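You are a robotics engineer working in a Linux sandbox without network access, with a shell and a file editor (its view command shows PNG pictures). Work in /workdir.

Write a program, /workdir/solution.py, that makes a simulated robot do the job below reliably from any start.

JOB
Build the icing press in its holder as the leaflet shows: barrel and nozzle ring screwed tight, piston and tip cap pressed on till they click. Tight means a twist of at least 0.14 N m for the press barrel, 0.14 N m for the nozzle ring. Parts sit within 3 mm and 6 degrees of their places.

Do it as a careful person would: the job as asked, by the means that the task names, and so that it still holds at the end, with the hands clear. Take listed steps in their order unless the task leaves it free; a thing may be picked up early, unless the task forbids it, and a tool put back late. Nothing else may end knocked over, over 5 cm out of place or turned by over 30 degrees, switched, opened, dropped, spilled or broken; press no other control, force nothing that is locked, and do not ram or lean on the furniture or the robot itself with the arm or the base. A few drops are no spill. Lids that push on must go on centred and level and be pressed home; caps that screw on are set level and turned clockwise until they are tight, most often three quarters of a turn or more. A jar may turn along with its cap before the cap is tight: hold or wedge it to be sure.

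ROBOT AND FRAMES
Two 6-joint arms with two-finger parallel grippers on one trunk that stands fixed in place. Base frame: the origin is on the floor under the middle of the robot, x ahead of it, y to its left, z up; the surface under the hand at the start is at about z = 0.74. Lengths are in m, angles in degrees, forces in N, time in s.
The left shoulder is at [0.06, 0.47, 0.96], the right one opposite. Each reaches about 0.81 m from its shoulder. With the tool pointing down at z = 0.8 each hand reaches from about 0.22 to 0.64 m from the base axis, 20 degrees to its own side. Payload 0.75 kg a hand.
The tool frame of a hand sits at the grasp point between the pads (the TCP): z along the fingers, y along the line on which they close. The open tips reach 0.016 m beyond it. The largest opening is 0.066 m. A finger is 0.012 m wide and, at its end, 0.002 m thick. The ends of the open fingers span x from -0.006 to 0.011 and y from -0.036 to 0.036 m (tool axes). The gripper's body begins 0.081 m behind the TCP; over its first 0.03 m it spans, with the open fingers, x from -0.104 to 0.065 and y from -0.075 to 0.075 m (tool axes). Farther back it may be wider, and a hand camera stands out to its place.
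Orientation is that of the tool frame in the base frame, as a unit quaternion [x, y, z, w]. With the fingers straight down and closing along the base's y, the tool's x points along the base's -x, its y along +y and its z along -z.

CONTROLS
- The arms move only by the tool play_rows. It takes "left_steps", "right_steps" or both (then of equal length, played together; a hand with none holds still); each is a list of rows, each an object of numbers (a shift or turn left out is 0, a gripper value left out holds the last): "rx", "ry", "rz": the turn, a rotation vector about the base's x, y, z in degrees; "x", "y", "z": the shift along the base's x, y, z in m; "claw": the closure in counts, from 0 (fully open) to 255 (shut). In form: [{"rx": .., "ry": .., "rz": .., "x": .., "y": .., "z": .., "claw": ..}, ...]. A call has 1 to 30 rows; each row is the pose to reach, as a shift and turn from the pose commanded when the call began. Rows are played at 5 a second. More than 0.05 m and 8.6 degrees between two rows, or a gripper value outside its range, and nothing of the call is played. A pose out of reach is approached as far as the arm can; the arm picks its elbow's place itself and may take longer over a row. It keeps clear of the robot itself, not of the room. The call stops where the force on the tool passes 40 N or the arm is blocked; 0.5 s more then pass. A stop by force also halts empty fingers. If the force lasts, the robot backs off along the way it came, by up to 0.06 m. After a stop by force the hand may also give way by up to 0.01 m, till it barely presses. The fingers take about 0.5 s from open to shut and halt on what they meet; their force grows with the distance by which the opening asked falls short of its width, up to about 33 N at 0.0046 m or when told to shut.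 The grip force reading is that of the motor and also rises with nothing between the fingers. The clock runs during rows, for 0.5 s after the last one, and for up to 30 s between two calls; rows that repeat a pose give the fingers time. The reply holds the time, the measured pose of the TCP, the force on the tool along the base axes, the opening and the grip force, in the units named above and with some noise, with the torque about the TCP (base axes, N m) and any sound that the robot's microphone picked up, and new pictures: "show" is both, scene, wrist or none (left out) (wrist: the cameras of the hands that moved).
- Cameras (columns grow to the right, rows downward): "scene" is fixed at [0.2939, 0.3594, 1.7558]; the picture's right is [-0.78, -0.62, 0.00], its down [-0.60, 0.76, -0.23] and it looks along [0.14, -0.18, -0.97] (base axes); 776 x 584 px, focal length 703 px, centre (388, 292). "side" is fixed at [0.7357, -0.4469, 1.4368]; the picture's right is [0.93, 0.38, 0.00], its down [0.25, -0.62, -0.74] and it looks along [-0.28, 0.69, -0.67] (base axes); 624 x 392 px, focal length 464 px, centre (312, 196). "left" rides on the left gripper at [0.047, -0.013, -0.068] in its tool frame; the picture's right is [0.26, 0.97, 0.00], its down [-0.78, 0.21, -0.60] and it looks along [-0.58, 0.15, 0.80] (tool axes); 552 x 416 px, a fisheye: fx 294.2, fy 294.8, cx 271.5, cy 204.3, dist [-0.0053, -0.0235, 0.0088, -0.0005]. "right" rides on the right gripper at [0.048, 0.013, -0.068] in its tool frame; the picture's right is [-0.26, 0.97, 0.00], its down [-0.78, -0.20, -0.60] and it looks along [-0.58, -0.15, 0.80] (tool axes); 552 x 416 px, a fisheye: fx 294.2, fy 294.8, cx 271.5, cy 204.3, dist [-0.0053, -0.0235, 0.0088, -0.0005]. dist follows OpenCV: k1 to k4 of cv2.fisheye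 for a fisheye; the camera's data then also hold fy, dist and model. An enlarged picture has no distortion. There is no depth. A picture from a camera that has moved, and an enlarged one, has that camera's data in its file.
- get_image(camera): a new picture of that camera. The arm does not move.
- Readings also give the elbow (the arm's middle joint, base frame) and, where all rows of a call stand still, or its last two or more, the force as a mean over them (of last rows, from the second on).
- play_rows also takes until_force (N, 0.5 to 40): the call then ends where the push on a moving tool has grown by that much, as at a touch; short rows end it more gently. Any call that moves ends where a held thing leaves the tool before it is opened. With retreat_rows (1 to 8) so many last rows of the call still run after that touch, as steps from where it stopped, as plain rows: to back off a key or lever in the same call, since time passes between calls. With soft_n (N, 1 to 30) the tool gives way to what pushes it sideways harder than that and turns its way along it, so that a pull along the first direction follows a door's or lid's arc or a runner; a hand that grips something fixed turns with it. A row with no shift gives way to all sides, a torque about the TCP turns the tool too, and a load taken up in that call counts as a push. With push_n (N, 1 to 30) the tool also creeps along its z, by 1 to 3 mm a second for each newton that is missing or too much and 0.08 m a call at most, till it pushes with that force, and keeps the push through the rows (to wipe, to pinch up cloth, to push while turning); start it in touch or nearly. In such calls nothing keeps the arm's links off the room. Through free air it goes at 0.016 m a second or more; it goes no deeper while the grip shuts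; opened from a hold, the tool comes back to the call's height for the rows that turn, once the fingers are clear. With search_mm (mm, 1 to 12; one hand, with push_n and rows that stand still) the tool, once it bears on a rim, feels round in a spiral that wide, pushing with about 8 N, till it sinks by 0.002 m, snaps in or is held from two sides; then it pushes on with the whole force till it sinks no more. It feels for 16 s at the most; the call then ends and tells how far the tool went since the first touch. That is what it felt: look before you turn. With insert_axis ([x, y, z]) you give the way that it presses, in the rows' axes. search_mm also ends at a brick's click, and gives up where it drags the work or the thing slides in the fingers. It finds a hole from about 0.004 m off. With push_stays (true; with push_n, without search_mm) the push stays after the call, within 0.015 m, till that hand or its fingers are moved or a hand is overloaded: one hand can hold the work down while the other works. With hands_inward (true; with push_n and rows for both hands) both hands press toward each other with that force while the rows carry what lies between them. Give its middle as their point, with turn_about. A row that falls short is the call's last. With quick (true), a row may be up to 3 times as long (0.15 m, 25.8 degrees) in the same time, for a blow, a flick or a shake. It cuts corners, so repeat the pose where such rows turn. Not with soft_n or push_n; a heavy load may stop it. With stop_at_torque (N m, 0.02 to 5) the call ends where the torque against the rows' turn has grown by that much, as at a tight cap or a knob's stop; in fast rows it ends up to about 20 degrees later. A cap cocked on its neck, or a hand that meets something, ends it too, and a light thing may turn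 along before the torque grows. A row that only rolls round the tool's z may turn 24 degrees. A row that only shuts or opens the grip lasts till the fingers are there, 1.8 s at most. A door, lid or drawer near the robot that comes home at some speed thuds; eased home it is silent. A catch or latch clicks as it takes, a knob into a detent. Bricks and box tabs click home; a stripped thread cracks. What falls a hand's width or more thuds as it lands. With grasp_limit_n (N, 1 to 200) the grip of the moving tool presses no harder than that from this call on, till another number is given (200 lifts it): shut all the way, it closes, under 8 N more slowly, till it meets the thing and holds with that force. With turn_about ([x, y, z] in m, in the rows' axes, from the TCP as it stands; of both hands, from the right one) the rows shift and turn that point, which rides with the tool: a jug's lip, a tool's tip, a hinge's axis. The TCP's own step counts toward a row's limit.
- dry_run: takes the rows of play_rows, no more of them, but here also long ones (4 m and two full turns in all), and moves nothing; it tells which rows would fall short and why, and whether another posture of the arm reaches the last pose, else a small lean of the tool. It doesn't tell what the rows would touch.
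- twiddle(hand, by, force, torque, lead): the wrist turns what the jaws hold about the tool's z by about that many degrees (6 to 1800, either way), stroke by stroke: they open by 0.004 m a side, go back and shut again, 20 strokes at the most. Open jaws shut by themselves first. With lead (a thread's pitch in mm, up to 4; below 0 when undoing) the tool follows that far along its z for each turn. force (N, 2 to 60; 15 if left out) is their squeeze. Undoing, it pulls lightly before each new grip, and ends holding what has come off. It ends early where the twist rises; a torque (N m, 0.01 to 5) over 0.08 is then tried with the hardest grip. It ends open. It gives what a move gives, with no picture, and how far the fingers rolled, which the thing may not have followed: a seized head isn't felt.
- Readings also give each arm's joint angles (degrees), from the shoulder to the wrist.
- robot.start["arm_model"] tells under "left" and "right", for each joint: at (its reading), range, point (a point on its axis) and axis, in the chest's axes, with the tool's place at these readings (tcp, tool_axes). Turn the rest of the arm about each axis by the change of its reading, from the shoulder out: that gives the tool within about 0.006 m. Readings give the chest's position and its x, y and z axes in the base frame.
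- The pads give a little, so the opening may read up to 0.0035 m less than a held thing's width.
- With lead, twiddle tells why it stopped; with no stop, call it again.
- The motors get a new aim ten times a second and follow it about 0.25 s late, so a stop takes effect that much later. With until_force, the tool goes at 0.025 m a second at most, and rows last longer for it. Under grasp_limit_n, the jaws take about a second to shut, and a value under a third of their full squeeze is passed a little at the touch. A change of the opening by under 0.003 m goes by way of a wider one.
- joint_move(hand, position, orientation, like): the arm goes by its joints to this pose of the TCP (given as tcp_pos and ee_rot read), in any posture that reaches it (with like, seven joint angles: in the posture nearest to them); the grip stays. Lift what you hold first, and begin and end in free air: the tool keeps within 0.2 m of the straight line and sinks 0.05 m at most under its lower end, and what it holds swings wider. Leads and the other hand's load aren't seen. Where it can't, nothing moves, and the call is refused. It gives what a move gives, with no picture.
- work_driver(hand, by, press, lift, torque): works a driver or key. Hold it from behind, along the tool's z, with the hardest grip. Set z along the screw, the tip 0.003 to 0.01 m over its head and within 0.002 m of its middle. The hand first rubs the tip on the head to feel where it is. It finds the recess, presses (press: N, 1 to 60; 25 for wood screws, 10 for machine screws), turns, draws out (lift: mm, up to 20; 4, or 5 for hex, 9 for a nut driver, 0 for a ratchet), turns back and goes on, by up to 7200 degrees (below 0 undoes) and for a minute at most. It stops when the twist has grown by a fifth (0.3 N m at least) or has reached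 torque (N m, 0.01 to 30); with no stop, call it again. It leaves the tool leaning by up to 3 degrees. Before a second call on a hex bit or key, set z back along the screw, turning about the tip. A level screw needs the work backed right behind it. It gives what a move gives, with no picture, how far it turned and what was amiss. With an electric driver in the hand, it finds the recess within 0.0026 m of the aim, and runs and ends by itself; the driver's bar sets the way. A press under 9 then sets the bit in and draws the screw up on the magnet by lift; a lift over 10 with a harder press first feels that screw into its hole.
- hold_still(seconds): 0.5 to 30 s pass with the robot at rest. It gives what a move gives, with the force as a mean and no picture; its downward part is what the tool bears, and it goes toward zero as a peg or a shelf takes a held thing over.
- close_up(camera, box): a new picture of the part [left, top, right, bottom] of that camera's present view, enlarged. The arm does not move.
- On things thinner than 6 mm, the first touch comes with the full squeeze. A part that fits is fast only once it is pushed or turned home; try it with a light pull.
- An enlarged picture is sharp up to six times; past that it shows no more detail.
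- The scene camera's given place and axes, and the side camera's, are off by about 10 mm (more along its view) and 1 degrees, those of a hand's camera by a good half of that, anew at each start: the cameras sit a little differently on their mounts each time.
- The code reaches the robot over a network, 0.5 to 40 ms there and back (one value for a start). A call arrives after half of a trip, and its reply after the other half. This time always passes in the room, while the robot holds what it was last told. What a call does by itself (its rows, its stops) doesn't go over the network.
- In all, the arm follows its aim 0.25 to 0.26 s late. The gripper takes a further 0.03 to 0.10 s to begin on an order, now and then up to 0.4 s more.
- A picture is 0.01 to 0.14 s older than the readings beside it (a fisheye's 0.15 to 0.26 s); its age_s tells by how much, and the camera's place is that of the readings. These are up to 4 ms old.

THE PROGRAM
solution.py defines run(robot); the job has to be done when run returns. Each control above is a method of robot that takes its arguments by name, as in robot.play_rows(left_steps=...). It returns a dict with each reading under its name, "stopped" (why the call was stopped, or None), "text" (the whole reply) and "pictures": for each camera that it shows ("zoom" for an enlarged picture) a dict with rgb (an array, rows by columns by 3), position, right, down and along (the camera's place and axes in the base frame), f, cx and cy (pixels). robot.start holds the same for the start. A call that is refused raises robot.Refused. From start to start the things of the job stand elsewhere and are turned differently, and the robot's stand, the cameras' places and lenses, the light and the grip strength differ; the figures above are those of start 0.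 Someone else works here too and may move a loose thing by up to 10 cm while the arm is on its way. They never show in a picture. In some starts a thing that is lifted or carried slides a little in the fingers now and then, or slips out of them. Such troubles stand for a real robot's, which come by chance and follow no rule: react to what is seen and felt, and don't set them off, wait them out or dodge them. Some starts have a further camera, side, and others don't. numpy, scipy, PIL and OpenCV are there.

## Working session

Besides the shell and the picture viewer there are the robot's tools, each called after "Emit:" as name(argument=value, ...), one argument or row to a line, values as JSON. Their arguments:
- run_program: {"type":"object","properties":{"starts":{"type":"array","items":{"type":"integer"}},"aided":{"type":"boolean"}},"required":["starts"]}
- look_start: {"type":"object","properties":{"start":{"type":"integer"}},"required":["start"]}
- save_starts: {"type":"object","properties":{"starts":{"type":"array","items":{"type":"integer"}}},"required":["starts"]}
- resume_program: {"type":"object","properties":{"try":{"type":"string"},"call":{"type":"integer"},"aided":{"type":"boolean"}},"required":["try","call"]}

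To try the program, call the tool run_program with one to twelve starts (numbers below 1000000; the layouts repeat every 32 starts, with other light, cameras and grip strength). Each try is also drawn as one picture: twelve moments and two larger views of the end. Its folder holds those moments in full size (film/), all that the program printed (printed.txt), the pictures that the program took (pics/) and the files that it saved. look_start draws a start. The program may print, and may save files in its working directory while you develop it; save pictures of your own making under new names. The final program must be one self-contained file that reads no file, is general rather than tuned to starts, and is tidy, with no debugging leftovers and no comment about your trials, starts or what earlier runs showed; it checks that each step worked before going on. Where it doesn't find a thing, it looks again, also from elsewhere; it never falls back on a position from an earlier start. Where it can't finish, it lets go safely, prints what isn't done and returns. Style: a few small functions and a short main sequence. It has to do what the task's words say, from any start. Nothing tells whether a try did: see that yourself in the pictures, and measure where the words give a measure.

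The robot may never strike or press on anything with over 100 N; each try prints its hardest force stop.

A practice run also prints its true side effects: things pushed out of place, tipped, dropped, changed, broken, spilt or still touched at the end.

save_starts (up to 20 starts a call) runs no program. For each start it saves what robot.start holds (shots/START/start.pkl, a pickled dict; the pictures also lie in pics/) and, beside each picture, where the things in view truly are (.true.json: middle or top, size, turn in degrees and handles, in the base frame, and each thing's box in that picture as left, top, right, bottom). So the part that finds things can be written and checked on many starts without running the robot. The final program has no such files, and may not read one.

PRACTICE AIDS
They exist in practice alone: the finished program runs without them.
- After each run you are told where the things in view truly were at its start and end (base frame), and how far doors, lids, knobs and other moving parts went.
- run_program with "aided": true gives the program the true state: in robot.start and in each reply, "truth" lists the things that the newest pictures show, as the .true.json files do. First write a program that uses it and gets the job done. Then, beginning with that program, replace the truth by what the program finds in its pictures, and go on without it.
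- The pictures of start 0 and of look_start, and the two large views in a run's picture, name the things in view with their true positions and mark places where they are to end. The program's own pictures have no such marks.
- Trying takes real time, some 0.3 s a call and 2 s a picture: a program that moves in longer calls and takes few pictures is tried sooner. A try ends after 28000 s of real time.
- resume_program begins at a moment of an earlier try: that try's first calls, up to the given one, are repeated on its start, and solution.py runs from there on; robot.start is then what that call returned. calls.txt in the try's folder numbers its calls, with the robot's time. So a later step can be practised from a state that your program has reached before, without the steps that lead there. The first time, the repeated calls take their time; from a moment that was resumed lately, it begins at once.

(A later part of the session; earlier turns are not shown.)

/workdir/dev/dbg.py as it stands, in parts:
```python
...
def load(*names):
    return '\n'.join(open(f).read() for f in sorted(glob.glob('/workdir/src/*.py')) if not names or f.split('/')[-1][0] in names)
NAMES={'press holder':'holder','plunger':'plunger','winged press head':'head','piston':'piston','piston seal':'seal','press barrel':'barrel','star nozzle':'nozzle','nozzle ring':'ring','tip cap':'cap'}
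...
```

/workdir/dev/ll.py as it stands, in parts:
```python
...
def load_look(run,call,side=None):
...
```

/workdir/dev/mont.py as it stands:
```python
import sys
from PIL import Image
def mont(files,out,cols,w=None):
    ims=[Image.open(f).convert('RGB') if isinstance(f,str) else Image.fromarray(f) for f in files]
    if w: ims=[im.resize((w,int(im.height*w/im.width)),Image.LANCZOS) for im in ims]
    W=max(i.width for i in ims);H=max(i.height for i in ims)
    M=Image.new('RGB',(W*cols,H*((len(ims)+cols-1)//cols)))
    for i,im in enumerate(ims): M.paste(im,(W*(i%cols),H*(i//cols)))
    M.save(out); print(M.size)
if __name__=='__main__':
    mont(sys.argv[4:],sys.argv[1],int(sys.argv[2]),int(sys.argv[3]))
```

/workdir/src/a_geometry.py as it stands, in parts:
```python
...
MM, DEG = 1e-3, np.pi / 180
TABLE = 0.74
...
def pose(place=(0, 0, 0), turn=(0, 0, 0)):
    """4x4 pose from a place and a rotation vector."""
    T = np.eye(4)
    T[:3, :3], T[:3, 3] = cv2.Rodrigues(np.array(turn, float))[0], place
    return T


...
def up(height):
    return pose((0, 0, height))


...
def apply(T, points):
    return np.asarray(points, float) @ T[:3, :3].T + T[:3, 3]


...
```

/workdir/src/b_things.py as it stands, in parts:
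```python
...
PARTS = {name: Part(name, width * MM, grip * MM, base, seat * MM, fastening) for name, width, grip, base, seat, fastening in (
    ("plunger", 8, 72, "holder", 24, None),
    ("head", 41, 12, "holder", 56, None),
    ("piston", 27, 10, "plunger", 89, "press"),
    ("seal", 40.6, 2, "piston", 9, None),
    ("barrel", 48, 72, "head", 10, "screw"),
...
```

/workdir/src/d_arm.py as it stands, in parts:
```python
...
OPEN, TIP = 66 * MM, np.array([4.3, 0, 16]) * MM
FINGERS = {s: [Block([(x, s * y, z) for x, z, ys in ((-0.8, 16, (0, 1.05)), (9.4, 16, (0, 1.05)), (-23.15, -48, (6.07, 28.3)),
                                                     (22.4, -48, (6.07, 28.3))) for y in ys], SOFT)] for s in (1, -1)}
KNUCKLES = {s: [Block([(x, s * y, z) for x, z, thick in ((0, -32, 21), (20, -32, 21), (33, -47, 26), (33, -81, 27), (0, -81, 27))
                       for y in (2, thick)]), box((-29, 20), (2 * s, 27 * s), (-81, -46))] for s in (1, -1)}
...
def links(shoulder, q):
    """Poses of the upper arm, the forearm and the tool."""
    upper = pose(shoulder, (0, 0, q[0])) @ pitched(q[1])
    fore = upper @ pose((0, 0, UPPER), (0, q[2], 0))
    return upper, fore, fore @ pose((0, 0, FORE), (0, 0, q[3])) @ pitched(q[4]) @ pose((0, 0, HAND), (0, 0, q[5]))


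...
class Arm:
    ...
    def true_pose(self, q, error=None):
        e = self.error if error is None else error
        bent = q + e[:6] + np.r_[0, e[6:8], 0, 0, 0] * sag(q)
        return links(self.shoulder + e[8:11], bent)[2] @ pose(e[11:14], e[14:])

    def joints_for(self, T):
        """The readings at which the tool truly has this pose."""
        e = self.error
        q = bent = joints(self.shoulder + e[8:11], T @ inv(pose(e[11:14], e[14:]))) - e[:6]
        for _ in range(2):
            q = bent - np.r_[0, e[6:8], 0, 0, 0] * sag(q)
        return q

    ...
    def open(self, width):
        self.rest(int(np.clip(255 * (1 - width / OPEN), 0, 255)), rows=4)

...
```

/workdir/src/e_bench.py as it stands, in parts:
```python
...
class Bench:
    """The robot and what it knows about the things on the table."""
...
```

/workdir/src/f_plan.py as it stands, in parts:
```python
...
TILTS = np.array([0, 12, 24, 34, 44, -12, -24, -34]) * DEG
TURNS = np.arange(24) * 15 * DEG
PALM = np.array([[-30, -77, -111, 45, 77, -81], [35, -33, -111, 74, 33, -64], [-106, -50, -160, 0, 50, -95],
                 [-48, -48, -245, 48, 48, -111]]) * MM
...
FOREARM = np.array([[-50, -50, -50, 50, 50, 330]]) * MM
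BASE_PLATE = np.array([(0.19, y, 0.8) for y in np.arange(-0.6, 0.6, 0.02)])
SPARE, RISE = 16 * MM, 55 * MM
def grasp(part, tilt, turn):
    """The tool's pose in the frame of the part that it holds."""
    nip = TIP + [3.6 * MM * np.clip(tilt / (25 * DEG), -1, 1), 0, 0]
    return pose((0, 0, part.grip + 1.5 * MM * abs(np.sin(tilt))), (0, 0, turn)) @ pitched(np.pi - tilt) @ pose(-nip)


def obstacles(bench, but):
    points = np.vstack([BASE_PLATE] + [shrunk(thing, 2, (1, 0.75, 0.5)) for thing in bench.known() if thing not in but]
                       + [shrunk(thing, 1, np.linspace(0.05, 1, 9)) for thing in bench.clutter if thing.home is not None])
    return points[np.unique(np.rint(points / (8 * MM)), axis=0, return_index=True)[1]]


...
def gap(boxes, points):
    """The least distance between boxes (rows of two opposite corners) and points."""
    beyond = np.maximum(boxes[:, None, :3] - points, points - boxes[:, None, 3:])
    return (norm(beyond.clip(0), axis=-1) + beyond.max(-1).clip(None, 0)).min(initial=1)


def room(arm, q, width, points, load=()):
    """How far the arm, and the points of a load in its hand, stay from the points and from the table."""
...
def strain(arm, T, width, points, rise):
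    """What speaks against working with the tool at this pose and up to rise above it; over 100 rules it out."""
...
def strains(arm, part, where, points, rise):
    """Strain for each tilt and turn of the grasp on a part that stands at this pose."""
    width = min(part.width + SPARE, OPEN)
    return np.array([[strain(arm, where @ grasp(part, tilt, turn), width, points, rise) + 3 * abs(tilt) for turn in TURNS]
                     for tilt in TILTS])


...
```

Emit:
run_program(
  starts=[85,86,88,89,91,94,78,93,95,49,29,31],
  aided=true,
)

```text
start 85: the program ran to its end; ended at 845 s after 747 calls; force stops 0; side effects: none; picture: runs/034_start85/film.png
truly, at the start (base frame, m): press holder middle [0.47, 0.1, 0.774], turned -90.0 degrees; plunger middle [0.502, -0.081, 0.789], turned -31.0 degrees; winged press head middle [0.349, -0.09, 0.75], turned -84.0 degrees; piston seal middle [0.472, 0.269, 0.744], turned 157.0 degrees; star nozzle middle [0.565, 0.06, 0.76], turned -8.0 degrees; piston middle [0.466, 0.408, 0.75], turned 176.0 degrees; press barrel middle [0.397, 0.319, 0.793], turned -165.0 degrees; nozzle ring middle [0.321, 0.129, 0.749], turned -54.0 degrees; tip cap middle [0.418, -0.059, 0.75], turned 171.0 degrees; lid middle [0.58, 0.61, 0.828], turned -90.0 degrees; press leaflet middle [0.772, 0.194, 0.873], turned -94.0 degrees; biscuit tin middle [0.58, 0.61, 0.782], turned -90.0 degrees
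truly, at the end (base frame, m): press holder middle [0.469, 0.1, 0.774], turned -92.0 degrees; plunger middle [0.469, 0.1, 0.813], turned 7.0 degrees; winged press head middle [0.469, 0.1, 0.806], turned -92.0 degrees; piston seal middle [0.469, 0.1, 0.866], turned -47.0 degrees; star nozzle middle [0.565, 0.06, 0.76], turned -8.0 degrees; piston middle [0.469, 0.1, 0.863], turned -36.0 degrees; press barrel middle [0.469, 0.1, 0.859], turned 55.0 degrees; nozzle ring middle [0.321, 0.129, 0.749], turned -54.0 degrees; tip cap middle [0.418, -0.059, 0.75], turned 171.0 degrees; lid middle [0.58, 0.61, 0.828], turned -90.0 degrees; biscuit tin middle [0.58, 0.61, 0.782], turned -90.0 degrees; cake tin middle [0.57, -0.41, 0.777], turned -90.0 degrees
plunger: fitted
head: fitted
piston: fitted
seal: fitted
barrel: fitted
no arm can bring the nozzle to its place; trying again
no arm can bring the nozzle to its place; trying again
no arm can bring the nozzle to its place; trying again
no arm can bring the nozzle to its place; trying again
no arm can bring the nozzle to its place; trying again
no arm can bring the nozzle to its place; trying again
no arm can bring the nozzle to its place; trying again
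no arm can bring the nozzle to its place; trying again
no arm can bring the nozzle to its place; trying again
no arm can bring the nozzle to its place; trying again
the nozzle could not be fitted; not done: nozzle, ring, cap

start 86: the program ran to its end; ended at 1450 s after 1242 calls; force stops 0; side effects: none; picture: runs/034_start86/film.png
truly, at the start (base frame, m): press holder middle [0.459, 0.051, 0.774], turned -93.0 degrees; plunger middle [0.486, 0.185, 0.789], turned -158.0 degrees; winged press head middle [0.33, 0.164, 0.75], turned -75.0 degrees; piston seal middle [0.404, -0.155, 0.744], turned -84.0 degrees; star nozzle middle [0.552, -0.098, 0.76], turned -145.0 degrees; piston middle [0.513, 0.271, 0.75], turned -73.0 degrees; press barrel middle [0.337, 0.314, 0.793], turned 11.0 degrees; nozzle ring middle [0.44, 0.492, 0.749], turned -54.0 degrees; tip cap middle [0.564, 0.106, 0.75], turned 176.0 degrees
truly, at the end (base frame, m): press holder middle [0.457, 0.05, 0.774], turned -89.0 degrees; plunger middle [0.457, 0.049, 0.813], turned 119.0 degrees; winged press head middle [0.457, 0.05, 0.806], turned 91.0 degrees; piston seal middle [0.457, 0.049, 0.866], turned 4.0 degrees; star nozzle middle [0.456, 0.05, 0.928], turned -128.0 degrees; piston middle [0.457, 0.049, 0.863], turned 129.0 degrees; press barrel middle [0.457, 0.05, 0.859], turned -146.0 degrees; nozzle ring middle [0.457, 0.05, 0.906], turned 125.0 degrees; tip cap middle [0.456, 0.05, 0.943], turned -114.0 degrees; lid middle [0.58, 0.66, 0.828], turned -90.0 degrees; biscuit tin middle [0.58, 0.66, 0.782], turned -90.0 degrees; cake tin middle [0.57, -0.36, 0.777], turned -90.0 degrees
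plunger: fitted
head: fitted
piston: fitted
seal: fitted
barrel: fitted
the nozzle is not where it should be; trying again
nozzle: fitted
ring: fitted
cap: fitted

start 88: the program ran to its end; ended at 1271 s after 1110 calls; force stops 0; side effects: none; picture: runs/034_start88/film.png
truly, at the start (base frame, m): press holder middle [0.452, 0.1, 0.774], turned -128.0 degrees; plunger middle [0.436, 0.337, 0.789], turned 94.0 degrees; winged press head middle [0.458, -0.152, 0.75], turned 145.0 degrees; piston seal middle [0.571, -0.185, 0.744], turned -36.0 degrees; star nozzle middle [0.475, -0.265, 0.76], turned -7.0 degrees; piston middle [0.498, 0.269, 0.75], turned 104.0 degrees; press barrel middle [0.599, 0.278, 0.793], turned 81.0 degrees; nozzle ring middle [0.31, 0.285, 0.749], turned 7.0 degrees; tip cap middle [0.599, 0.096, 0.75], turned -127.0 degrees
truly, at the end (base frame, m): press holder middle [0.452, 0.1, 0.774], turned -129.0 degrees; plunger middle [0.452, 0.101, 0.813], turned 75.0 degrees; winged press head middle [0.453, 0.102, 0.806], turned -129.0 degrees; piston seal middle [0.452, 0.102, 0.867], turned 65.0 degrees; star nozzle middle [0.453, 0.102, 0.928], turned 135.0 degrees; piston middle [0.453, 0.102, 0.864], turned 0.0 degrees; press barrel middle [0.453, 0.102, 0.859], turned 89.0 degrees; nozzle ring middle [0.453, 0.102, 0.906], turned 92.0 degrees; tip cap middle [0.453, 0.102, 0.943], turned -161.0 degrees; lid middle [0.58, 0.61, 0.828], turned -90.0 degrees; cake tin middle [0.57, -0.41, 0.777], turned -90.0 degrees; biscuit tin middle [0.58, 0.61, 0.782], turned -90.0 degrees
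plunger: fitted
head: fitted
piston: fitted
seal: fitted
barrel: fitted
nozzle: fitted
ring: fitted
cap: fitted

start 89: the program ran to its end; ended at 1128 s after 1046 calls; force stops 0; side effects: none; picture: runs/034_start89/film.png
truly, at the start (base frame, m): press holder middle [0.493, 0.426, 0.774], turned -152.0 degrees; plunger middle [0.286, 0.049, 0.789], turned -120.0 degrees; winged press head middle [0.432, 0.003, 0.75], turned -16.0 degrees; piston seal middle [0.545, 0.07, 0.744], turned 142.0 degrees; star nozzle middle [0.504, -0.091, 0.76], turned 19.0 degrees; piston middle [0.447, 0.11, 0.75], turned 133.0 degrees; press barrel middle [0.392, 0.256, 0.793], turned 151.0 degrees; nozzle ring middle [0.529, 0.234, 0.749], turned 56.0 degrees; tip cap middle [0.362, 0.185, 0.75], turned -85.0 degrees
truly, at the end (base frame, m): press holder middle [0.493, 0.426, 0.774], turned -152.0 degrees; plunger middle [0.494, 0.427, 0.813], turned -62.0 degrees; winged press head middle [0.494, 0.427, 0.806], turned -153.0 degrees; piston seal middle [0.494, 0.427, 0.866], turned 164.0 degrees; star nozzle middle [0.494, 0.427, 0.928], turned 122.0 degrees; piston middle [0.494, 0.427, 0.863], turned 179.0 degrees; press barrel middle [0.494, 0.427, 0.859], turned 122.0 degrees; nozzle ring middle [0.494, 0.427, 0.906], turned 87.0 degrees; tip cap middle [0.494, 0.427, 0.943], turned -80.0 degrees; lid middle [0.58, 0.66, 0.828], turned -90.0 degrees; biscuit tin middle [0.58, 0.66, 0.782], turned -90.0 degrees; cake tin middle [0.57, -0.36, 0.777], turned -90.0 degrees
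plunger: fitted
head: fitted
piston: fitted
seal: fitted
the barrel is not where it should be; trying again
barrel: fitted
nozzle: fitted
ring: fitted
cap: fitted

start 91: the program ran to its end; ended at 1105 s after 1013 calls; force stops 0; side effects: none; picture: runs/034_start91/film.png
truly, at the start (base frame, m): press holder middle [0.418, 0.158, 0.774], turned 32.0 degrees; plunger middle [0.567, 0.082, 0.789], turned -151.0 degrees; winged press head middle [0.504, -0.034, 0.75], turned -51.0 degrees; piston seal middle [0.531, -0.203, 0.744], turned 22.0 degrees; star nozzle middle [0.291, 0.007, 0.76], turned 44.0 degrees; piston middle [0.363, 0.292, 0.75], turned 63.0 degrees; press barrel middle [0.6, 0.28, 0.793], turned 120.0 degrees; nozzle ring middle [0.324, 0.375, 0.749], turned 95.0 degrees; tip cap middle [0.349, -0.029, 0.75], turned -135.0 degrees; press leaflet middle [0.81, 0.193, 0.873], turned -82.0 degrees
truly, at the end (base frame, m): press holder middle [0.418, 0.158, 0.774], turned 32.0 degrees; plunger middle [0.418, 0.159, 0.813], turned -63.0 degrees; winged press head middle [0.419, 0.159, 0.806], turned 31.0 degrees; piston seal middle [0.419, 0.159, 0.866], turned 135.0 degrees; star nozzle middle [0.419, 0.159, 0.928], turned 52.0 degrees; piston middle [0.418, 0.159, 0.863], turned 34.0 degrees; press barrel middle [0.419, 0.159, 0.859], turned 57.0 degrees; nozzle ring middle [0.419, 0.159, 0.906], turned -9.0 degrees; tip cap middle [0.419, 0.159, 0.943], turned -114.0 degrees; lid middle [0.63, 0.61, 0.828], turned -90.0 degrees; cake tin middle [0.62, -0.41, 0.777], turned -90.0 degrees; biscuit tin middle [0.63, 0.61, 0.782], turned -90.0 degrees
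plunger: fitted
head: fitted
piston: fitted
seal: fitted
barrel: fitted
nozzle: fitted
ring: fitted
cap: fitted

start 94: the program ran to its end; ended at 1128 s after 999 calls; force stops 0; side effects: none; picture: runs/034_start94/film.png
truly, at the start (base frame, m): press holder middle [0.411, 0.107, 0.774], turned 21.0 degrees; plunger middle [0.275, 0.33, 0.789], turned -63.0 degrees; winged press head middle [0.258, -0.076, 0.75], turned 91.0 degrees; piston seal middle [0.573, 0.092, 0.744], turned 106.0 degrees; star nozzle middle [0.458, -0.167, 0.76], turned 30.0 degrees; piston middle [0.36, 0.261, 0.75], turned -121.0 degrees; press barrel middle [0.479, 0.278, 0.793], turned 154.0 degrees; nozzle ring middle [0.465, 0.403, 0.749], turned -20.0 degrees; tip cap middle [0.539, 0.029, 0.75], turned 68.0 degrees; press leaflet middle [0.733, 0.127, 0.873], turned -89.0 degrees
truly, at the end (base frame, m): press holder middle [0.411, 0.107, 0.774], turned 21.0 degrees; plunger middle [0.411, 0.107, 0.813], turned -72.0 degrees; winged press head middle [0.411, 0.107, 0.806], turned -159.0 degrees; piston seal middle [0.411, 0.107, 0.866], turned 71.0 degrees; star nozzle middle [0.411, 0.107, 0.928], turned -6.0 degrees; piston middle [0.411, 0.107, 0.863], turned -135.0 degrees; press barrel middle [0.411, 0.107, 0.859], turned 125.0 degrees; nozzle ring middle [0.411, 0.107, 0.906], turned -109.0 degrees; tip cap middle [0.411, 0.107, 0.943], turned 32.0 degrees; lid middle [0.58, 0.61, 0.828], turned -90.0 degrees; biscuit tin middle [0.58, 0.61, 0.782], turned -90.0 degrees; cake tin middle [0.57, -0.41, 0.777], turned -90.0 degrees
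plunger: fitted
head: fitted
piston: fitted
seal: fitted
barrel: fitted
nozzle: fitted
ring: fitted
cap: fitted

start 78: the program ran to its end; ended at 1175 s after 559 calls; force stops 0; side effects: none; picture: runs/034_start78/film.png
truly, at the start (base frame, m): press holder middle [0.375, 0.181, 0.774], turned 90.0 degrees; plunger middle [0.258, 0.291, 0.789], turned -3.0 degrees; winged press head middle [0.411, 0.024, 0.75], turned -21.0 degrees; piston seal middle [0.529, 0.297, 0.744], turned -21.0 degrees; star nozzle middle [0.554, -0.122, 0.76], turned 29.0 degrees; piston middle [0.615, 0.197, 0.75], turned 78.0 degrees; press barrel middle [0.496, 0.411, 0.793], turned 2.0 degrees; nozzle ring middle [0.417, 0.412, 0.749], turned -72.0 degrees; tip cap middle [0.495, 0.195, 0.75], turned 27.0 degrees; lid middle [0.58, 0.71, 0.828], turned -90.0 degrees
truly, at the end (base frame, m): press holder middle [0.375, 0.181, 0.774], turned 90.0 degrees; plunger middle [0.375, 0.18, 0.813], turned 11.0 degrees; winged press head middle [0.375, 0.18, 0.806], turned 90.0 degrees; piston seal middle [0.375, 0.18, 0.866], turned 27.0 degrees; star nozzle middle [0.554, -0.122, 0.76], turned 29.0 degrees; piston middle [0.375, 0.18, 0.863], turned -26.0 degrees; press barrel middle [0.496, 0.411, 0.793], turned 2.0 degrees; nozzle ring middle [0.417, 0.412, 0.749], turned -72.0 degrees; tip cap middle [0.495, 0.195, 0.75], turned 27.0 degrees; lid middle [0.58, 0.71, 0.828], turned -90.0 degrees; biscuit tin middle [0.58, 0.71, 0.782], turned -90.0 degrees
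plunger: fitted
head: fitted
piston: fitted
the left arm stopped: stopped in row 1 (left hand): the held thing left the tool; the commanded pose is now the measured one; trying again
the seal is not where it should be; trying again
not found: seal; not done: seal, barrel, nozzle, ring, cap

start 93: the program ran to its end; ended at 1215 s after 1009 calls; force stops 0; side effects: none; picture: runs/034_start93/film.png
truly, at the start (base frame, m): press holder middle [0.369, 0.099, 0.774], turned 24.0 degrees; plunger middle [0.502, 0.426, 0.789], turned -15.0 degrees; winged press head middle [0.663, -0.166, 0.75], turned 69.0 degrees; piston seal middle [0.453, -0.117, 0.744], turned -120.0 degrees; star nozzle middle [0.424, -0.045, 0.76], turned -127.0 degrees; piston middle [0.332, 0.304, 0.75], turned -51.0 degrees; press barrel middle [0.588, 0.147, 0.793], turned 12.0 degrees; nozzle ring middle [0.552, 0.302, 0.749], turned 28.0 degrees; tip cap middle [0.526, -0.235, 0.75], turned 95.0 degrees; cake tin middle [0.57, -0.41, 0.777], turned -90.0 degrees
truly, at the end (base frame, m): press holder middle [0.369, 0.099, 0.774], turned 24.0 degrees; winged press head middle [0.37, 0.1, 0.806], turned 23.0 degrees; piston seal middle [0.369, 0.099, 0.866], turned -169.0 degrees; star nozzle middle [0.37, 0.1, 0.928], turned 167.0 degrees; piston middle [0.369, 0.099, 0.863], turned -8.0 degrees; press barrel middle [0.37, 0.1, 0.859], turned -82.0 degrees; nozzle ring middle [0.37, 0.1, 0.906], turned 36.0 degrees; tip cap middle [0.37, 0.1, 0.943], turned -147.0 degrees; lid middle [0.58, 0.61, 0.828], turned -90.0 degrees; biscuit tin middle [0.58, 0.61, 0.782], turned -90.0 degrees; cake tin middle [0.57, -0.41, 0.777], turned -90.0 degrees
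plunger: fitted
head: fitted
piston: fitted
seal: fitted
barrel: fitted
nozzle: fitted
ring: fitted
cap: fitted

start 95: the program ran to its end; ended at 473 s after 459 calls; force stops 0; side effects: none; picture: runs/034_start95/film.png
truly, at the start (base frame, m): press holder middle [0.503, 0.081, 0.774], turned -89.0 degrees; plunger middle [0.468, 0.219, 0.789], turned 29.0 degrees; winged press head middle [0.335, 0.108, 0.75], turned -133.0 degrees; piston seal middle [0.602, 0.103, 0.744], turned 162.0 degrees; star nozzle middle [0.378, 0.005, 0.76], turned -123.0 degrees; piston middle [0.574, 0.249, 0.75], turned 18.0 degrees; press barrel middle [0.311, -0.072, 0.793], turned 118.0 degrees; nozzle ring middle [0.333, 0.325, 0.749], turned 152.0 degrees; tip cap middle [0.59, -0.155, 0.75], turned 127.0 degrees
truly, at the end (base frame, m): press holder middle [0.503, 0.081, 0.774], turned -89.0 degrees; plunger middle [0.503, 0.081, 0.813], turned 102.0 degrees; winged press head middle [0.503, 0.082, 0.806], turned 90.0 degrees; piston seal middle [0.602, 0.103, 0.744], turned 162.0 degrees; star nozzle middle [0.378, 0.005, 0.76], turned -123.0 degrees; piston middle [0.503, 0.081, 0.863], turned 54.0 degrees; press barrel middle [0.311, -0.072, 0.793], turned 118.0 degrees; nozzle ring middle [0.333, 0.325, 0.749], turned 152.0 degrees; tip cap middle [0.59, -0.155, 0.75], turned 127.0 degrees; lid middle [0.58, 0.56, 0.828], turned -90.0 degrees; biscuit tin middle [0.58, 0.56, 0.782], turned -90.0 degrees; cake tin middle [0.57, -0.46, 0.777], turned -90.0 degrees
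plunger: fitted
head: fitted
piston: fitted
no arm can bring the seal to its place; trying again
no arm can bring the seal to its place; trying again
no arm can bring the seal to its place; trying again
no arm can bring the seal to its place; trying again
no arm can bring the seal to its place; trying again
no arm can bring the seal to its place; trying again
no arm can bring the seal to its place; trying again
no arm can bring the seal to its place; trying again
no arm can bring the seal to its place; trying again
no arm can bring the seal to its place; trying again
the seal could not be fitted; not done: seal, barrel, nozzle, ring, cap

start 49: the program ran to its end; ended at 1098 s after 968 calls; force stops 0; side effects: none; picture: runs/034_start49/film.png
truly, at the start (base frame, m): press holder middle [0.432, 0.135, 0.774], turned -177.0 degrees; plunger middle [0.435, 0.486, 0.789], turned -86.0 degrees; winged press head middle [0.328, -0.076, 0.75], turned -158.0 degrees; piston seal middle [0.571, 0.08, 0.744], turned -102.0 degrees; star nozzle middle [0.508, -0.023, 0.76], turned 121.0 degrees; piston middle [0.399, 0.337, 0.75], turned -117.0 degrees; press barrel middle [0.605, 0.186, 0.793], turned 96.0 degrees; nozzle ring middle [0.588, 0.363, 0.749], turned -75.0 degrees; tip cap middle [0.501, -0.084, 0.75], turned -111.0 degrees; cake tin middle [0.57, -0.36, 0.777], turned -90.0 degrees
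truly, at the end (base frame, m): press holder middle [0.432, 0.135, 0.774], turned -177.0 degrees; plunger middle [0.431, 0.135, 0.813], turned -135.0 degrees; winged press head middle [0.432, 0.135, 0.806], turned -177.0 degrees; piston seal middle [0.432, 0.135, 0.866], turned -122.0 degrees; star nozzle middle [0.432, 0.135, 0.928], turned 107.0 degrees; piston middle [0.431, 0.135, 0.863], turned 93.0 degrees; press barrel middle [0.432, 0.135, 0.859], turned 123.0 degrees; nozzle ring middle [0.432, 0.135, 0.906], turned -141.0 degrees; tip cap middle [0.432, 0.135, 0.943], turned -54.0 degrees; lid middle [0.58, 0.66, 0.828], turned -90.0 degrees; cake tin middle [0.57, -0.36, 0.777], turned -90.0 degrees; biscuit tin middle [0.58, 0.66, 0.782], turned -90.0 degrees
plunger: fitted
head: fitted
piston: fitted
seal: fitted
barrel: fitted
nozzle: fitted
ring: fitted
cap: fitted

start 29: the program ran to its end; ended at 1318 s after 1127 calls; force stops 0; side effects: none; picture: runs/034_start29/film.png
truly, at the start (base frame, m): press holder middle [0.369, 0.099, 0.774], turned 24.0 degrees; plunger middle [0.502, 0.427, 0.789], turned -15.0 degrees; winged press head middle [0.663, -0.165, 0.75], turned 69.0 degrees; piston seal middle [0.453, -0.117, 0.744], turned -120.0 degrees; star nozzle middle [0.424, -0.045, 0.76], turned -127.0 degrees; piston middle [0.332, 0.304, 0.75], turned -51.0 degrees; press barrel middle [0.588, 0.147, 0.793], turned 12.0 degrees; nozzle ring middle [0.552, 0.302, 0.749], turned 28.0 degrees; tip cap middle [0.526, -0.235, 0.75], turned 95.0 degrees; cake tin middle [0.57, -0.41, 0.777], turned -90.0 degrees
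truly, at the end (base frame, m): press holder middle [0.369, 0.099, 0.774], turned 24.0 degrees; plunger middle [0.37, 0.1, 0.813], turned -78.0 degrees; winged press head middle [0.37, 0.1, 0.806], turned 23.0 degrees; piston seal middle [0.37, 0.1, 0.867], turned -173.0 degrees; star nozzle middle [0.371, 0.1, 0.928], turned 110.0 degrees; piston middle [0.37, 0.1, 0.864], turned -85.0 degrees; press barrel middle [0.37, 0.1, 0.859], turned -70.0 degrees; nozzle ring middle [0.37, 0.1, 0.906], turned 19.0 degrees; tip cap middle [0.371, 0.1, 0.943], turned -170.0 degrees; lid middle [0.58, 0.61, 0.828], turned -90.0 degrees; biscuit tin middle [0.58, 0.61, 0.782], turned -90.0 degrees; cake tin middle [0.57, -0.41, 0.777], turned -90.0 degrees
plunger: fitted
head: fitted
piston: fitted
seal: fitted
the holder is not where it should be; trying again
barrel: fitted
nozzle: fitted
ring: fitted
cap: fitted

start 31: the program ran to its end; ended at 1675 s after 1506 calls; force stops 0; side effects: none; picture: runs/034_start31/film.png
truly, at the start (base frame, m): press holder middle [0.503, 0.081, 0.774], turned -89.0 degrees; plunger middle [0.468, 0.219, 0.789], turned 29.0 degrees; winged press head middle [0.335, 0.108, 0.75], turned -133.0 degrees; piston seal middle [0.602, 0.103, 0.744], turned 162.0 degrees; star nozzle middle [0.378, 0.005, 0.76], turned -123.0 degrees; piston middle [0.574, 0.249, 0.75], turned 18.0 degrees; press barrel middle [0.311, -0.072, 0.793], turned 118.0 degrees; nozzle ring middle [0.333, 0.325, 0.749], turned 152.0 degrees; tip cap middle [0.59, -0.155, 0.75], turned 127.0 degrees
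truly, at the end (base frame, m): press holder middle [0.503, 0.081, 0.774], turned -90.0 degrees; plunger middle [0.503, 0.082, 0.813], turned 122.0 degrees; winged press head middle [0.503, 0.082, 0.806], turned 90.0 degrees; piston seal middle [0.503, 0.082, 0.866], turned -152.0 degrees; star nozzle middle [0.503, 0.082, 0.928], turned -172.0 degrees; piston middle [0.503, 0.082, 0.863], turned 59.0 degrees; press barrel middle [0.503, 0.082, 0.859], turned 154.0 degrees; nozzle ring middle [0.503, 0.082, 0.906], turned -84.0 degrees; tip cap middle [0.503, 0.082, 0.943], turned -19.0 degrees; lid middle [0.58, 0.56, 0.828], turned -90.0 degrees; cake tin middle [0.57, -0.46, 0.777], turned -90.0 degrees; biscuit tin middle [0.58, 0.56, 0.782], turned -90.0 degrees
plunger: fitted
the left arm stopped: stopped in row 1 (left hand): the held thing left the tool; the commanded pose is now the measured one; trying again
head: fitted
piston: fitted
seal: fitted
barrel: fitted
nozzle: fitted
ring: fitted
cap: fitted
```

```bash
cd /workdir; ./sm 034 16 | cut -c1-700; W=220 ./lg 034_start78 330 40 | grep -v confirm
```

```text
== 034_start29 111:plunger 211:head 268:snap 278:piston 381:seal 424:SETBACK the holder is not where it should be 730:barrel 809:nozzle 1038:ring 1104:snap 1118:cap 1127:END  lowers=10
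== 034_start31 114:plunger 144:stopped: stopped in row 1 (left hand): the held thing left the tool; the commanded pose is now the measure 144:SETBACK the left arm stopped: stopped in row 1 (left hand): the held thing left the tool; the commanded po 262:head 318:snap 328:piston 413:seal 823:barrel 904:nozzle 1340:ring 1488:snap 1498:cap 1506:END  lowers=12
== 034_start49 104:plunger 210:head 265:snap 274:piston 346:seal 587:barrel 660:nozzle 880:ring 944:snap 959:cap 968:END  lowers=8
== 034_start78 123:plunger 209:head 270:snap 280:piston 308:stopped: stopped in row 1 (left hand): the held thing left the tool; the commanded pose is now the measure 308:SETBACK the left arm stopped: stopped in row 1 (left hand): the held thing left the tool; the commanded po 435:SETBACK the seal is not where it should be 553:SETBACK not found: seal 559:END  lowers=3
== 034_start85 135:plunger 241:head 317:snap 328:piston 404:seal 628:barrel 628:SETBACK no arm can bring the nozzle to its place 642:SETBACK no arm can bring the nozzle to its place 653:SETBACK no arm can bring the nozzle to its place 664:SETBACK no arm can bring the nozzle to its place 675:SETBACK no arm can bring the nozzle to its place 686:SETBACK no arm can bring the nozzle to its place 697:SETBACK no arm can bring the nozzle to its place 708:SETBACK no arm can bring the nozzle to its place 719:SETBACK no arm can bring the nozzle to its place 730:SETBACK no arm can bring the nozzle to its place  lowers=5
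== 034_start86 109:plunger 210:head 262:snap 272:piston 340:seal 676:barrel 696:SETBACK the nozzle is not where it should be 793:nozzle 1133:ring 1225:snap 1234:cap 1242:END  lowers=8
== 034_start88 109:plunger 229:head 291:snap 301:piston 406:seal 651:barrel 737:nozzle 969:ring 1091:snap 1102:cap 1110:END  lowers=11
== 034_start89 118:plunger 206:head 258:snap 267:piston 340:seal 348:SETBACK the barrel is not where it should be 587:barrel 719:nozzle 961:ring 1027:snap 1038:cap 1046:END  lowers=9
== 034_start91 129:plunger 231:head 286:snap 297:piston 389:seal 615:barrel 684:nozzle 922:ring 994:snap 1005:cap 1013:END  lowers=8
== 034_start93 120:plunger 223:head 277:snap 290:piston 360:seal 607:barrel 679:nozzle 926:ring 988:snap 1000:cap 1009:END  lowers=8
== 034_start94 112:plunger 211:head 265:snap 276:piston 350:seal 593:barrel 673:nozzle 917:ring 978:snap 990:cap 999:END  lowers=8
== 034_start95 139:plunger 245:head 310:snap 320:piston 320:SETBACK no arm can bring the seal to its place 336:SETBACK no arm can bring the seal to its place 349:SETBACK no arm can bring the seal to its place 362:SETBACK no arm can bring the seal to its place 375:SETBACK no arm can bring the seal to its place 388:SETBACK no arm can bring the seal to its place 401:SETBACK no arm can bring the seal to its place 414:SETBACK no arm can bring the seal to its place 427:SETBACK no arm can bring the seal to its place 440:SETBACK no arm can bring the seal to its place 453:SETBACK the seal could not be fitted 459:END  lowers=4
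[342] L32 r w66.1 holder 0.74/446 [0 0 0 -0 0] T [0 0] z0 tilt0 sea0
[347] L33 r w66.1 holder 0.88/382 [0 0 0 -0 -0] T [0 0] z0 tilt0 sea0
[352] L34 r w66.1 holder 0.74/368 [0 0 0 -0 -0] T [0 0] z0 tilt0 
[360] L35 l w16 holder 0.71/268 [0 0 0 0 -0] T [0 0] z0 tilt0 
[365] L36 l w16 holder 0.67/174 [0 0 0 -0 0] T [0 0] z0 tilt0 
[370] L37 l w16 holder 0.69/306 [0 0 0 0 -0] T [0 0] z0 tilt0 sea0
[371] calib left [-0.7 -0 -0.4 0.5 -0.8 3.5] [-0 -0.1] [8.7 -3.1 -2.2 -0.2 0 0.1] [-0.1 0.1 0.1]
[371] calib right [-1.1 -0.3 -0 2.2 1.7 -1] [0 -0] [10.8 -4.7 0.4 -0.2 -0 0] [-0.4 -0.2 -0]
[397] L38 r w66.1 holder 0.76/450 [0 0 0 -0 0] T [0 0] z0 tilt0 sea0 noz0.5
[402] L39 r w66.1 holder 0.88/390 [0 0 0 -0 0] T [0 0] z0 tilt0 sea0
[407] L40 r w66.1 holder 0.74/368 [0 0 0 -0 -0] T [0 0] z0 tilt0 
[415] L41 l w16 holder 0.69/256 [0 0 0 0 -0] T [0 0] z0 tilt0 
[420] L42 l w16 holder 0.67/176 [0 0 0 -0 0] T [0 0] z0 tilt0 
[425] L43 l w16 holder 0.67/308 [0 0 0 -0 -0] T [0 0] z0 tilt0 sea0
[426] calib left [-0.7 -0.2 -0.3 0.4 -0.8 3.5] [-0 -0.1] [9.1 -3.5 -2.5 -0.2 -0 0.1] [-0.1 0.1 0.1]
[426] calib right [-1 -0.4 -0.2 2.2 1.8 -1] [0.1 -0] [11.5 -5.1 -0.9 -0.3 -0.1 0.1] [-0.3 -0.1 -0]
[426] TURN seal left 87->30 w[11.2 0] q[-16.2 54.8 69.4 -13.3 52.8 66.6] w[-46 -0] q[-65.5 65.3 64.4 61 49.3 68] [428 -0]
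[432] L44 l w55.9 seal 0.02/278 [168.1 104.5 20.2 -10.3 56.3] t86 T [0 -1] z122 tilt0 sea0
[435] L45 l w55.9 seal 0.02/280 [151.4 90.1 20.2 -6.1 56.9] t87 T [0 -1] z122 tilt0 sea0
```

```bash
cd /workdir; W=220 ./lg 034_start78 280 14 | grep -v confirm; awk '$1>=299 && $1<=313' runs/034_start78/plays.txt | cut -d' ' -f1,2,15-17,21,23-25; grep -E '^ *30[5-9] ' runs/034_start78/calls.txt | cut -c1-200; W=220 ./lg 034_start29 400 12 | grep -v confirm;  W=220 ./lg 034_start86 676 10 | grep -v confirm
```

```text
[280] L27 l w42.9 piston 0.76/292 [0.6 -0.6 113 0.2 -0] T [0 -1] z113 tilt0 
[280] CHECKPOINT piston
[280] PLAN seal left tilt 0 [-20.1 57.3 66.7 -0.4 57.1 44.5] None
[285] L28 l w56.6 seal 0.93/288 [156.4 115.1 0 -0 0] T [154 116] z0 tilt0 
[291] L29 l w56.6 seal 0.95/290 [156.6 115.3 0 0 0] T [154 116] z0 tilt0 
[301] L30 l w38.8 seal 0.94/280 [156.4 115.1 28.8 0.1 0.5] ih [3.6 -0 17.7 0.3 0.7] T [154 117] z29 tilt0 
[306] L31 l w38.4 seal 0.96/379 [0.1 0.8 153.6 1.8 -1.2] ih [3.5 0 21.8 -2.1 0.1] T [0 1] z152 tilt2 | piston 0.61/303 [0.5 -0.6 113 0.1 0] T [0 -1] z113 tilt0 hol0.6
[308] REPLY {'stopped': 'stopped in row 1 (left hand): the held thing left the tool; the commanded pose is now the measured one', 'stopped in row 1 (left hand)': 'the held thing left the tool; the commanded pose is now t
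[308] SETBACK the left arm stopped: stopped in row 1 (left hand): the held thing left the tool; the commanded pose is now the measured one
299 0 2.1 0.3 -0.8 38.8 541.616 286.678 786.473
302 0 -0.3 -0.1 0.0 38.4 387.55 174.003 915.153
303 0 -0.4 -0.9 -0.5 38.4 386.953 173.915 914.743
307 0 0.6 0.5 0.8 32.3 388.367 174.693 908.31
309 0 -0.6 0.2 0.0 0.0 387.205 175.996 905.363
310 0 0.8 -1.0 0.6 16.0 387.888 175.08 905.398
312 0 2.3 1.2 1.3 16.0 272.252 525.405 1020.597
305 355.9 s close_up
306 355.9 s close_up
307 359.1 s play_rows
308 359.8 s play_rows
309 360.6 s play_rows
[414] L38 l w47.5 barrel 0.88/602 [218.6 48.4 28.8 -0 -0] ih [34.4 0.4 82.7 -22.8 -0.2] T [218 49] z29 tilt0 
[420] L39 l w47.5 barrel 0.86/720 [-58.6 -42.8 161.6 -0.5 0.8] ih [35.3 0.1 83.7 -22.9 -0.1] T [-57 -42] z158 tilt1 | head 0.69/31 [0.2 -0.3 56 0 0.1] T [1 0] z56 tilt0 hol0.5
[424] L40 l w47.5 barrel 0.87/714 [-81 -62.1 160.7 -0.4 1] ih [35.3 0.1 83.7 -22.9 -0.1] T [-58 -42] z158 tilt1 | head 0.00/0 [0.2 -0.3 56 0 0] T [1 0] z56 tilt0 hol0.1
[424] SETBACK the holder is not where it should be
[433] L41 l w47.5 barrel 0.86/586 [193.7 29.8 29.7 3 -1.6] ih [41.6 0.2 81.7 -26.4 -0.1] T [219 47] z26 tilt3 
[446] lowered None [2.3 4.2 1.8] [3.7 -2 0.8]
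[459] L42 l w63.6 barrel 0.76/527 [199.8 33.6 0 -0 0] T [222 53] z0 tilt0 
[676] L50 l w64 barrel 0.80/570 [0.1 0.7 66 0.3 -0.1] T [0 1] z66 tilt0 
[676] CHECKPOINT barrel
[676] PLAN nozzle right tilt 34 [27.3 69.2 47.6 40.2 52.9 -83.3] None
[685] L51 r w44.3 nozzle 0.64/306 [95.6 -149.2 -0 -0 0] T [95 -148] z0 tilt0 
[693] L52 r w44.3 nozzle 0.02/302 [94.8 -146.6 0 0 0] T [177 -108] z0 tilt0 noz0
[696] L53 r w44.3 nozzle 0.08/272 [134.8 -120 -0 0 -0] T [177 -108] z0 tilt0 noz0.1
[696] SETBACK the nozzle is not where it should be
```

```bash
cd /workdir; cat > dev/t4.py <<'E'
from ll import *
np.set_printoptions(precision=0,suppress=True,linewidth=200)
for run,call,name in (('034_start85',628,'nozzle'),('034_start95',320,'seal'),('034_start31',328,'seal')):
    b,_,_=load_look(run,call);t=b.things[name];part=PARTS[name];pts=obstacles(b,[t]);w=min(part.width+SPARE,OPEN)
    print(run,[(a.side,round(norm((t.place-a.shoulder-a.error[8:11])[:2]),3)) for a in b.arms])
    for a in b.arms:
        o=[]
        for tilt in np.array([12,18,24,29,34,39,44,50,56,62,-24,-29,-34,-39])*DEG:
            r=[]
            for turn in np.arange(72)*5*DEG:
                T=t.T@grasp(part,tilt,turn);r.append((strain(a,T,w,pts,RISE),turn/DEG,room(a,a.joints_for(T),w,pts)/MM))
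            m=min(r)
            if m[0]<1000:o.append(f'{tilt/DEG:.0f}: s{m[0]:.0f} t{m[1]:.0f} f{m[2]:.1f}')
        print(' ',a.side,*o,sep=' | ')
E
python dev/t4.py; ls dev/*.py | tr '\n' ' '; grep -l plan_carry dev/*.py
```

```text
034_start85 [('left', np.float64(0.655)), ('right', np.float64(0.741))]
  | left | 24: s473 t330 f-31.5 | 29: s472 t330 f-37.7 | 34: s472 t355 f-43.7 | 39: s473 t5 f-34.6 | 44: s339 t275 f-2.9 | 50: s201 t275 f0.8 | 56: s474 t5 f-31.5 | 62: s474 t0 f-32.2 | -24: s474 t135 f-24.9 | -29: s473 t125 f-11.2 | -34: s473 t115 f-13.8 | -39: s473 t110 f-14.7
  | right
034_start95 [('left', np.float64(0.657)), ('right', np.float64(0.793))]
  | left | 24: s173 t295 f2.1 | 29: s161 t295 f2.3 | 34: s162 t295 f2.2 | 39: s186 t280 f1.3 | 44: s224 t280 f-0.2 | 50: s270 t285 f-1.5 | 56: s283 t285 f-1.8 | 62: s475 t290 f-12.5 | -24: s203 t115 f0.7 | -29: s212 t120 f0.1 | -34: s251 t105 f-1.0 | -39: s258 t105 f-1.2
  | right
034_start31 [('left', np.float64(0.658)), ('right', np.float64(0.794))]
  | left | 24: s172 t270 f2.2 | 29: s163 t270 f2.2 | 34: s196 t270 f0.7 | 39: s193 t255 f1.0 | 44: s215 t255 f0.1 | 50: s262 t260 f-1.3 | 56: s283 t260 f-1.8 | 62: s475 t265 f-12.5 | -24: s194 t90 f1.0 | -29: s203 t95 f0.4 | -34: s245 t75 f-0.7 | -39: s260 t80 f-1.3
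  | right
dev/ba.py dev/base0.py dev/dbg.py dev/dims.py dev/dz.py dev/ed.py dev/fr.py dev/hooks.py dev/k1.py dev/k2.py dev/k3.py dev/kin0.py dev/layouts.py dev/ll.py dev/m1.py dev/m2.py dev/m3.py dev/m4.py dev/m5.py dev/m6.py dev/m7.py dev/m8.py dev/mont.py dev/n1.py dev/n2.py dev/reach.py dev/rp.py dev/s0.py dev/s1.py dev/s2.py dev/s3.py dev/s4.py dev/s5.py dev/s6.py dev/s7.py dev/sol_028.py dev/sol_029.py dev/sol_031.py dev/sol_034.py dev/t1.py dev/t2.py dev/t3.py dev/t4.py dev/ve.py dev/x1.py dev/x2.py dev/x3.py dev/x4.py dev/x5.py dev/x6.py dev/x7.py dev/x8.py dev/x9.py dev/hooks.py
dev/sol_028.py
dev/sol_029.py
dev/sol_031.py
dev/sol_034.py
dev/x8.py
dev/x9.py
```

```bash
cd /workdir; cat dev/t1.py | head -30; cat dev/dbg.py | head -20; ls shots/21 shots/21/pics; python -c "
import json;d=json.load(open('/workdir/shots/21/pics/000_scene.true.json'));print(str(d)[:500])"
```

```text
import os;os.environ['OMP_NUM_THREADS']=os.environ['OPENBLAS_NUM_THREADS']='1'
from ll import *
import multiprocessing as mp
np.set_printoptions(precision=0,suppress=True)
runs=[os.path.basename(d) for d in sorted(glob.glob('/workdir/runs/031_*'))]
def one(i):
    rs=np.random.RandomState(i);run=runs[i%10];ck=sorted(int(os.path.basename(f)[:-4]) for f in glob.glob(f'/workdir/runs/{run}/ck/[0-9]*.pkl'))[5]
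    b,_,_=load_look(run,ck);n=['plunger','piston','barrel','nozzle','ring','cap','head','seal'][i%6 if i>1 else 6+i];t=b.things[n];pts=obstacles(b,[t])
    while 1:
        T=pose(t.home[:3,3]+np.r_[rs.randn(2)*.05,0])@resting(t,rs.rand()*7,rs.choice(FALLEN[n].tilts[1:]))
        if norm(corners(t,T)[::3,None,:2]-pts[pts[:,2]<TABLE+.08,:2],axis=-1).min()>.006: break
    t.put(T);out=f"{i} {n} d{min(norm((middle(t,T)-a.shoulder)[:2]) for a in b.arms):.2f} t{np.degrees(np.arccos(T[2,2])):.0f}";t0=time.time()
    try:
        for k in range(5):
            a,h,p=plan_turn(b,t);out+=f" | {a.side[0]} {np.degrees(np.arcsin(-(t.T@h)[2,:2]))}>{np.degrees(np.arcsin(-(p@h)[2,:2]))} t{np.degrees(np.arccos(p[2,2].clip(-1,1))):.0f}";t.put(p)
            if p[2,2]>.3: break
    except Setback as e: out+=' FAIL'
    return out+f' {time.time()-t0:.0f}s'
for o in mp.Pool(2).imap(one,range(int(sys.argv[1]))): print(o,flush=True)
import glob,pickle,json,sys,time
sys.path.insert(0,'/workdir/dev')
from mont import mont
def load(*names):
    return '\n'.join(open(f).read() for f in sorted(glob.glob('/workdir/src/*.py')) if not names or f.split('/')[-1][0] in names)
NAMES={'press holder':'holder','plunger':'plunger','winged press head':'head','piston':'piston','piston seal':'seal','press barrel':'barrel','star nozzle':'nozzle','nozzle ring':'ring','tip cap':'cap'}
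DRAW='''
np.set_printoptions(precision=2,suppress=True,linewidth=200)
def mmdeg(T): return twist(T)/np.r_[[MM]*3,[DEG]*3]
def draw(view,bodies,others=(),crop=None,size=500,gain=1.0):
    tr=[Trace(view,b,[*bodies,*others]) for b in bodies]; tr=[t.measure(1.2*MM) for t in tr if len(t.points)>3]
    o,k=np.zeros(2),size/view.size.max()
    px=[t.pixels for t in tr if crop and t.body in crop]
    if px:
        px=np.vstack(px); w=np.ptp(px,axis=0).max()*1.15+10; o=(px.min(0)+px.max(0))/2-w/2; k=size/w
    im=cv2.warpAffine(view.rgb,np.array([[k,0,-k*o[0]],[0,k,-k*o[1]]]),(size,size),flags=cv2.INTER_CUBIC)
    im=np.ascontiguousarray((im*gain).clip(0,255).astype(np.uint8))
    for t in tr:
        g,b=t.misfit(.2*MM)
        for u,ok in zip(t.pixels,b>.5): cv2.circle(im,tuple(np.rint((u-o)*k*16).astype(int).tolist()),14,(0,255,0) if ok else (255,0,255),-1,cv2.LINE_AA,4)
shots/21:
pics
start.pkl

shots/21/pics:
000_left.json
000_left.png
000_left.true.json
000_right.json
000_right.png
000_right.true.json
000_scene.json
000_scene.png
000_scene.true.json
000_side.json
000_side.png
000_side.true.json
{'time_s': 0.0, 'things': [{'name': 'press holder', 'centre': [0.47, 0.1, 0.774], 'size': [0.16, 0.11, 0.068], 'yaw': -90.0, 'tilt': 0, 'foot_top_z': [0.74, 0.808], 'box': [271, 296, 377, 387]}, {'name': 'plunger', 'centre': [0.502, -0.081, 0.789], 'size': [0.034, 0.034, 0.098], 'yaw': -31.0, 'tilt': 0, 'foot_top_z': [0.74, 0.838], 'box': [213, 301, 239, 326]}, {'name': 'winged press head', 'centre': [0.349, -0.09, 0.75], 'size': [0.128, 0.054, 0.02], 'yaw': -84.0, 'tilt': 0, 'foot_top_z': [0.74
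```

```bash
cd /workdir; cat > dev/t5.py <<'E'
# strain of taking each part in each layout, with the stack built up to it
import os;os.environ['OMP_NUM_THREADS']=os.environ['OPENBLAS_NUM_THREADS']='1'
from dbg import *
exec(load())
import multiprocessing as mp
def layout(s,off=(0,0)):
    class R: start=pickle.load(open(f"/workdir/shots/{s}/start.pkl",'rb'))
    b=Bench(R);tr={t['name']:t for f in glob.glob(f'/workdir/shots/{s}/pics/*.true.json') for t in json.load(open(f))['things']}
    for f in glob.glob('/workdir/runs/03[14]*')+glob.glob('/workdir/runs/02[89]*'):
        if int(f.split('start')[1])%32==s and len([n for n in tr if n in NAMES])<9:
            ck=sorted(glob.glob(f+'/ck/[0-9]*.pkl'),key=lambda x:int(x.split('/')[-1][:-4]))[4];tr={t['name']:t for t in pickle.load(open(ck,'rb'))['truth'].values()}|tr
    for n,t in tr.items():
        if n in NAMES: th=b.things[NAMES[n]];th.local=th.home=pose((*t['centre'][:2],TABLE),(0,0,t['yaw']*DEG))
    for a in b.arms: a.error[8:10]=off
    return b
def one(s):
    b=layout(s,(float(sys.argv[1])*MM,0));o=[]
    for n,part in PARTS.items():
        t=b.things[n]
        if t.home is None: o.append(n+'?');t.home=pose()
        else:
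            pts=obstacles(b,[t]);c,a,i=min(((x.min(),a,x.argmin()) for a in b.arms for x in [strains(a,part,t.T,pts,RISE)]),key=lambda x:x[0])
            if c>25: o.append(f"{n} {c:.0f} tilt{TILTS[i//len(TURNS)]/DEG:.0f} d{norm((t.place-a.shoulder)[:2]):.2f}")
        t.local,t.parent=up(part.seat),b.things[part.base]
    return f"{s}: "+', '.join(o) if o else ''
if __name__=='__main__': print(*filter(None,mp.Pool(2).map(one,range(32))),sep=' | ')
E
time python dev/t5.py 0; grep -h calib runs/03[14]*/log.txt | sed -E 's/.*\] \[([^]]*)\] \[[^]]*\]$/\1/' | awk '{n++;for(i=1;i<4;i++){s[i]+=$i;q[i]+=$i*$i}}END{for(i=1;i<4;i++)print s[i]/n,sqrt(q[i]/n-(s[i]/n)^2)}'
```

```text
7: ring 37 tilt44 d0.67 | 13: piston 187 tilt-34 d0.68 | 17: seal 40 tilt24 d0.64 | 21: nozzle 473 tilt24 d0.65 | 31: seal 165 tilt34 d0.65
0.466667 13.4178
7.29167 12.6499
0.396667 2.76959
real	0m40.402s
user	1m18.488s
sys	0m0.222s
```

```bash
cd /workdir; cat > dev/t6.py <<'E'
sys_argv=None
from t5 import *
def room2(arm,q,width,points):
    T, fore = arm.true_pose(q), links(arm.shoulder + arm.error[8:11], q + arm.error[:6])[1]
    near = apply(inv(T), points[norm(points - apply(T, (0, 0, -0.1)), axis=1) < 0.25])
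    f=np.c_[near[:, 0], abs(near[:, 1]) - width / 2, near[:, 2]]
    g=lambda s:(f@s.planes[:,:3].T+s.planes[:,3]).max(1).min()
    return np.array([g(FINGERS[1][0]),min(map(g,KNUCKLES[1])),*[gap(p[None],near) for p in PALM],gap(FOREARM, apply(inv(fore), points[points[:, 2] > TABLE + 0.06]))])/MM
np.set_printoptions(precision=0,suppress=True,linewidth=200)
for s,name in ((13,'piston'),(21,'nozzle'),(31,'seal')):
  for built in (1,0):
    b=layout(s)
    for n,part in PARTS.items():
        if n==name: break
        if built: t=b.things[n];t.local,t.parent=up(part.seat),b.things[part.base]
    t=b.things[name];pts=obstacles(b,[t]);w=part.width+SPARE;o=[]
    for a in b.arms:
        for tilt in np.array([18,24,29,34,39,44,50,56,-24,-29,-34,-39,-44,-50])*DEG:
            for turn in np.arange(72)*5*DEG:
                T=t.T@grasp(part,tilt,turn);c=strain(a,T,w,BASE_PLATE,RISE)
                if c<100: r=room2(a,a.joints_for(T),w,pts);o.append((r.min(),f"{a.side} tilt{tilt/DEG:.0f} turn{turn/DEG:.0f} c{c:.0f} {r}"))
    o.sort(reverse=True);print(s,name,built,*[x[1] for x in o[:3]],sep='\n   ')
E
python dev/t6.py
```

```text
13
   piston
   1
   left tilt29 turn135 c15 [11.  6.  7.  7. 46. 21. 48.]
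   left tilt34 turn125 c10 [ 7.  8.  5.  6. 42.  7. 32.]
   left tilt-29 turn315 c11 [ 7.  3. 13. 64.  8. 15. 42.]
13
   piston
   0
   left tilt-29 turn350 c14 [18. 14. 15. 78. 11. 30. 75.]
   left tilt-29 turn340 c10 [16. 11. 14. 75. 11. 30. 75.]
   left tilt-29 turn345 c12 [17. 13. 15. 77. 11. 30. 75.]
21
   nozzle
   1
   left tilt50 turn275 c25 [ 3.  4.  6. 12. 23. 32. 66.]
   left tilt44 turn275 c14 [ 4.  9.  1. 12. 23. 28. 65.]
   left tilt50 turn280 c20 [-0.  4. -2.  3. 19. 26. 57.]
21
   nozzle
   0
   left tilt-24 turn180 c8 [13. 15. 17. 78. 10. 36. 78.]
   left tilt-24 turn185 c10 [15. 16. 18. 79. 10. 36. 78.]
   left tilt18 turn330 c15 [10.  9. 20. 19. 54. 51. 91.]
31
   seal
   1
   left tilt29 turn120 c15 [ 3. 16. 11. 29. 33. 41. 75.]
   left tilt-24 turn305 c15 [ 2. 14.  5. 48. 34. 37. 66.]
   left tilt34 turn125 c7 [ 2. 13.  8. 23. 33. 41. 74.]
31
   seal
   0
   left tilt24 turn140 c9 [ 5.  7.  8. 18. 50. 36. 81.]
   left tilt-24 turn20 c13 [16. 18. 18. 78.  5. 32. 78.]
   left tilt29 turn120 c15 [ 3. 16. 13. 29. 44. 52. 74.]
```

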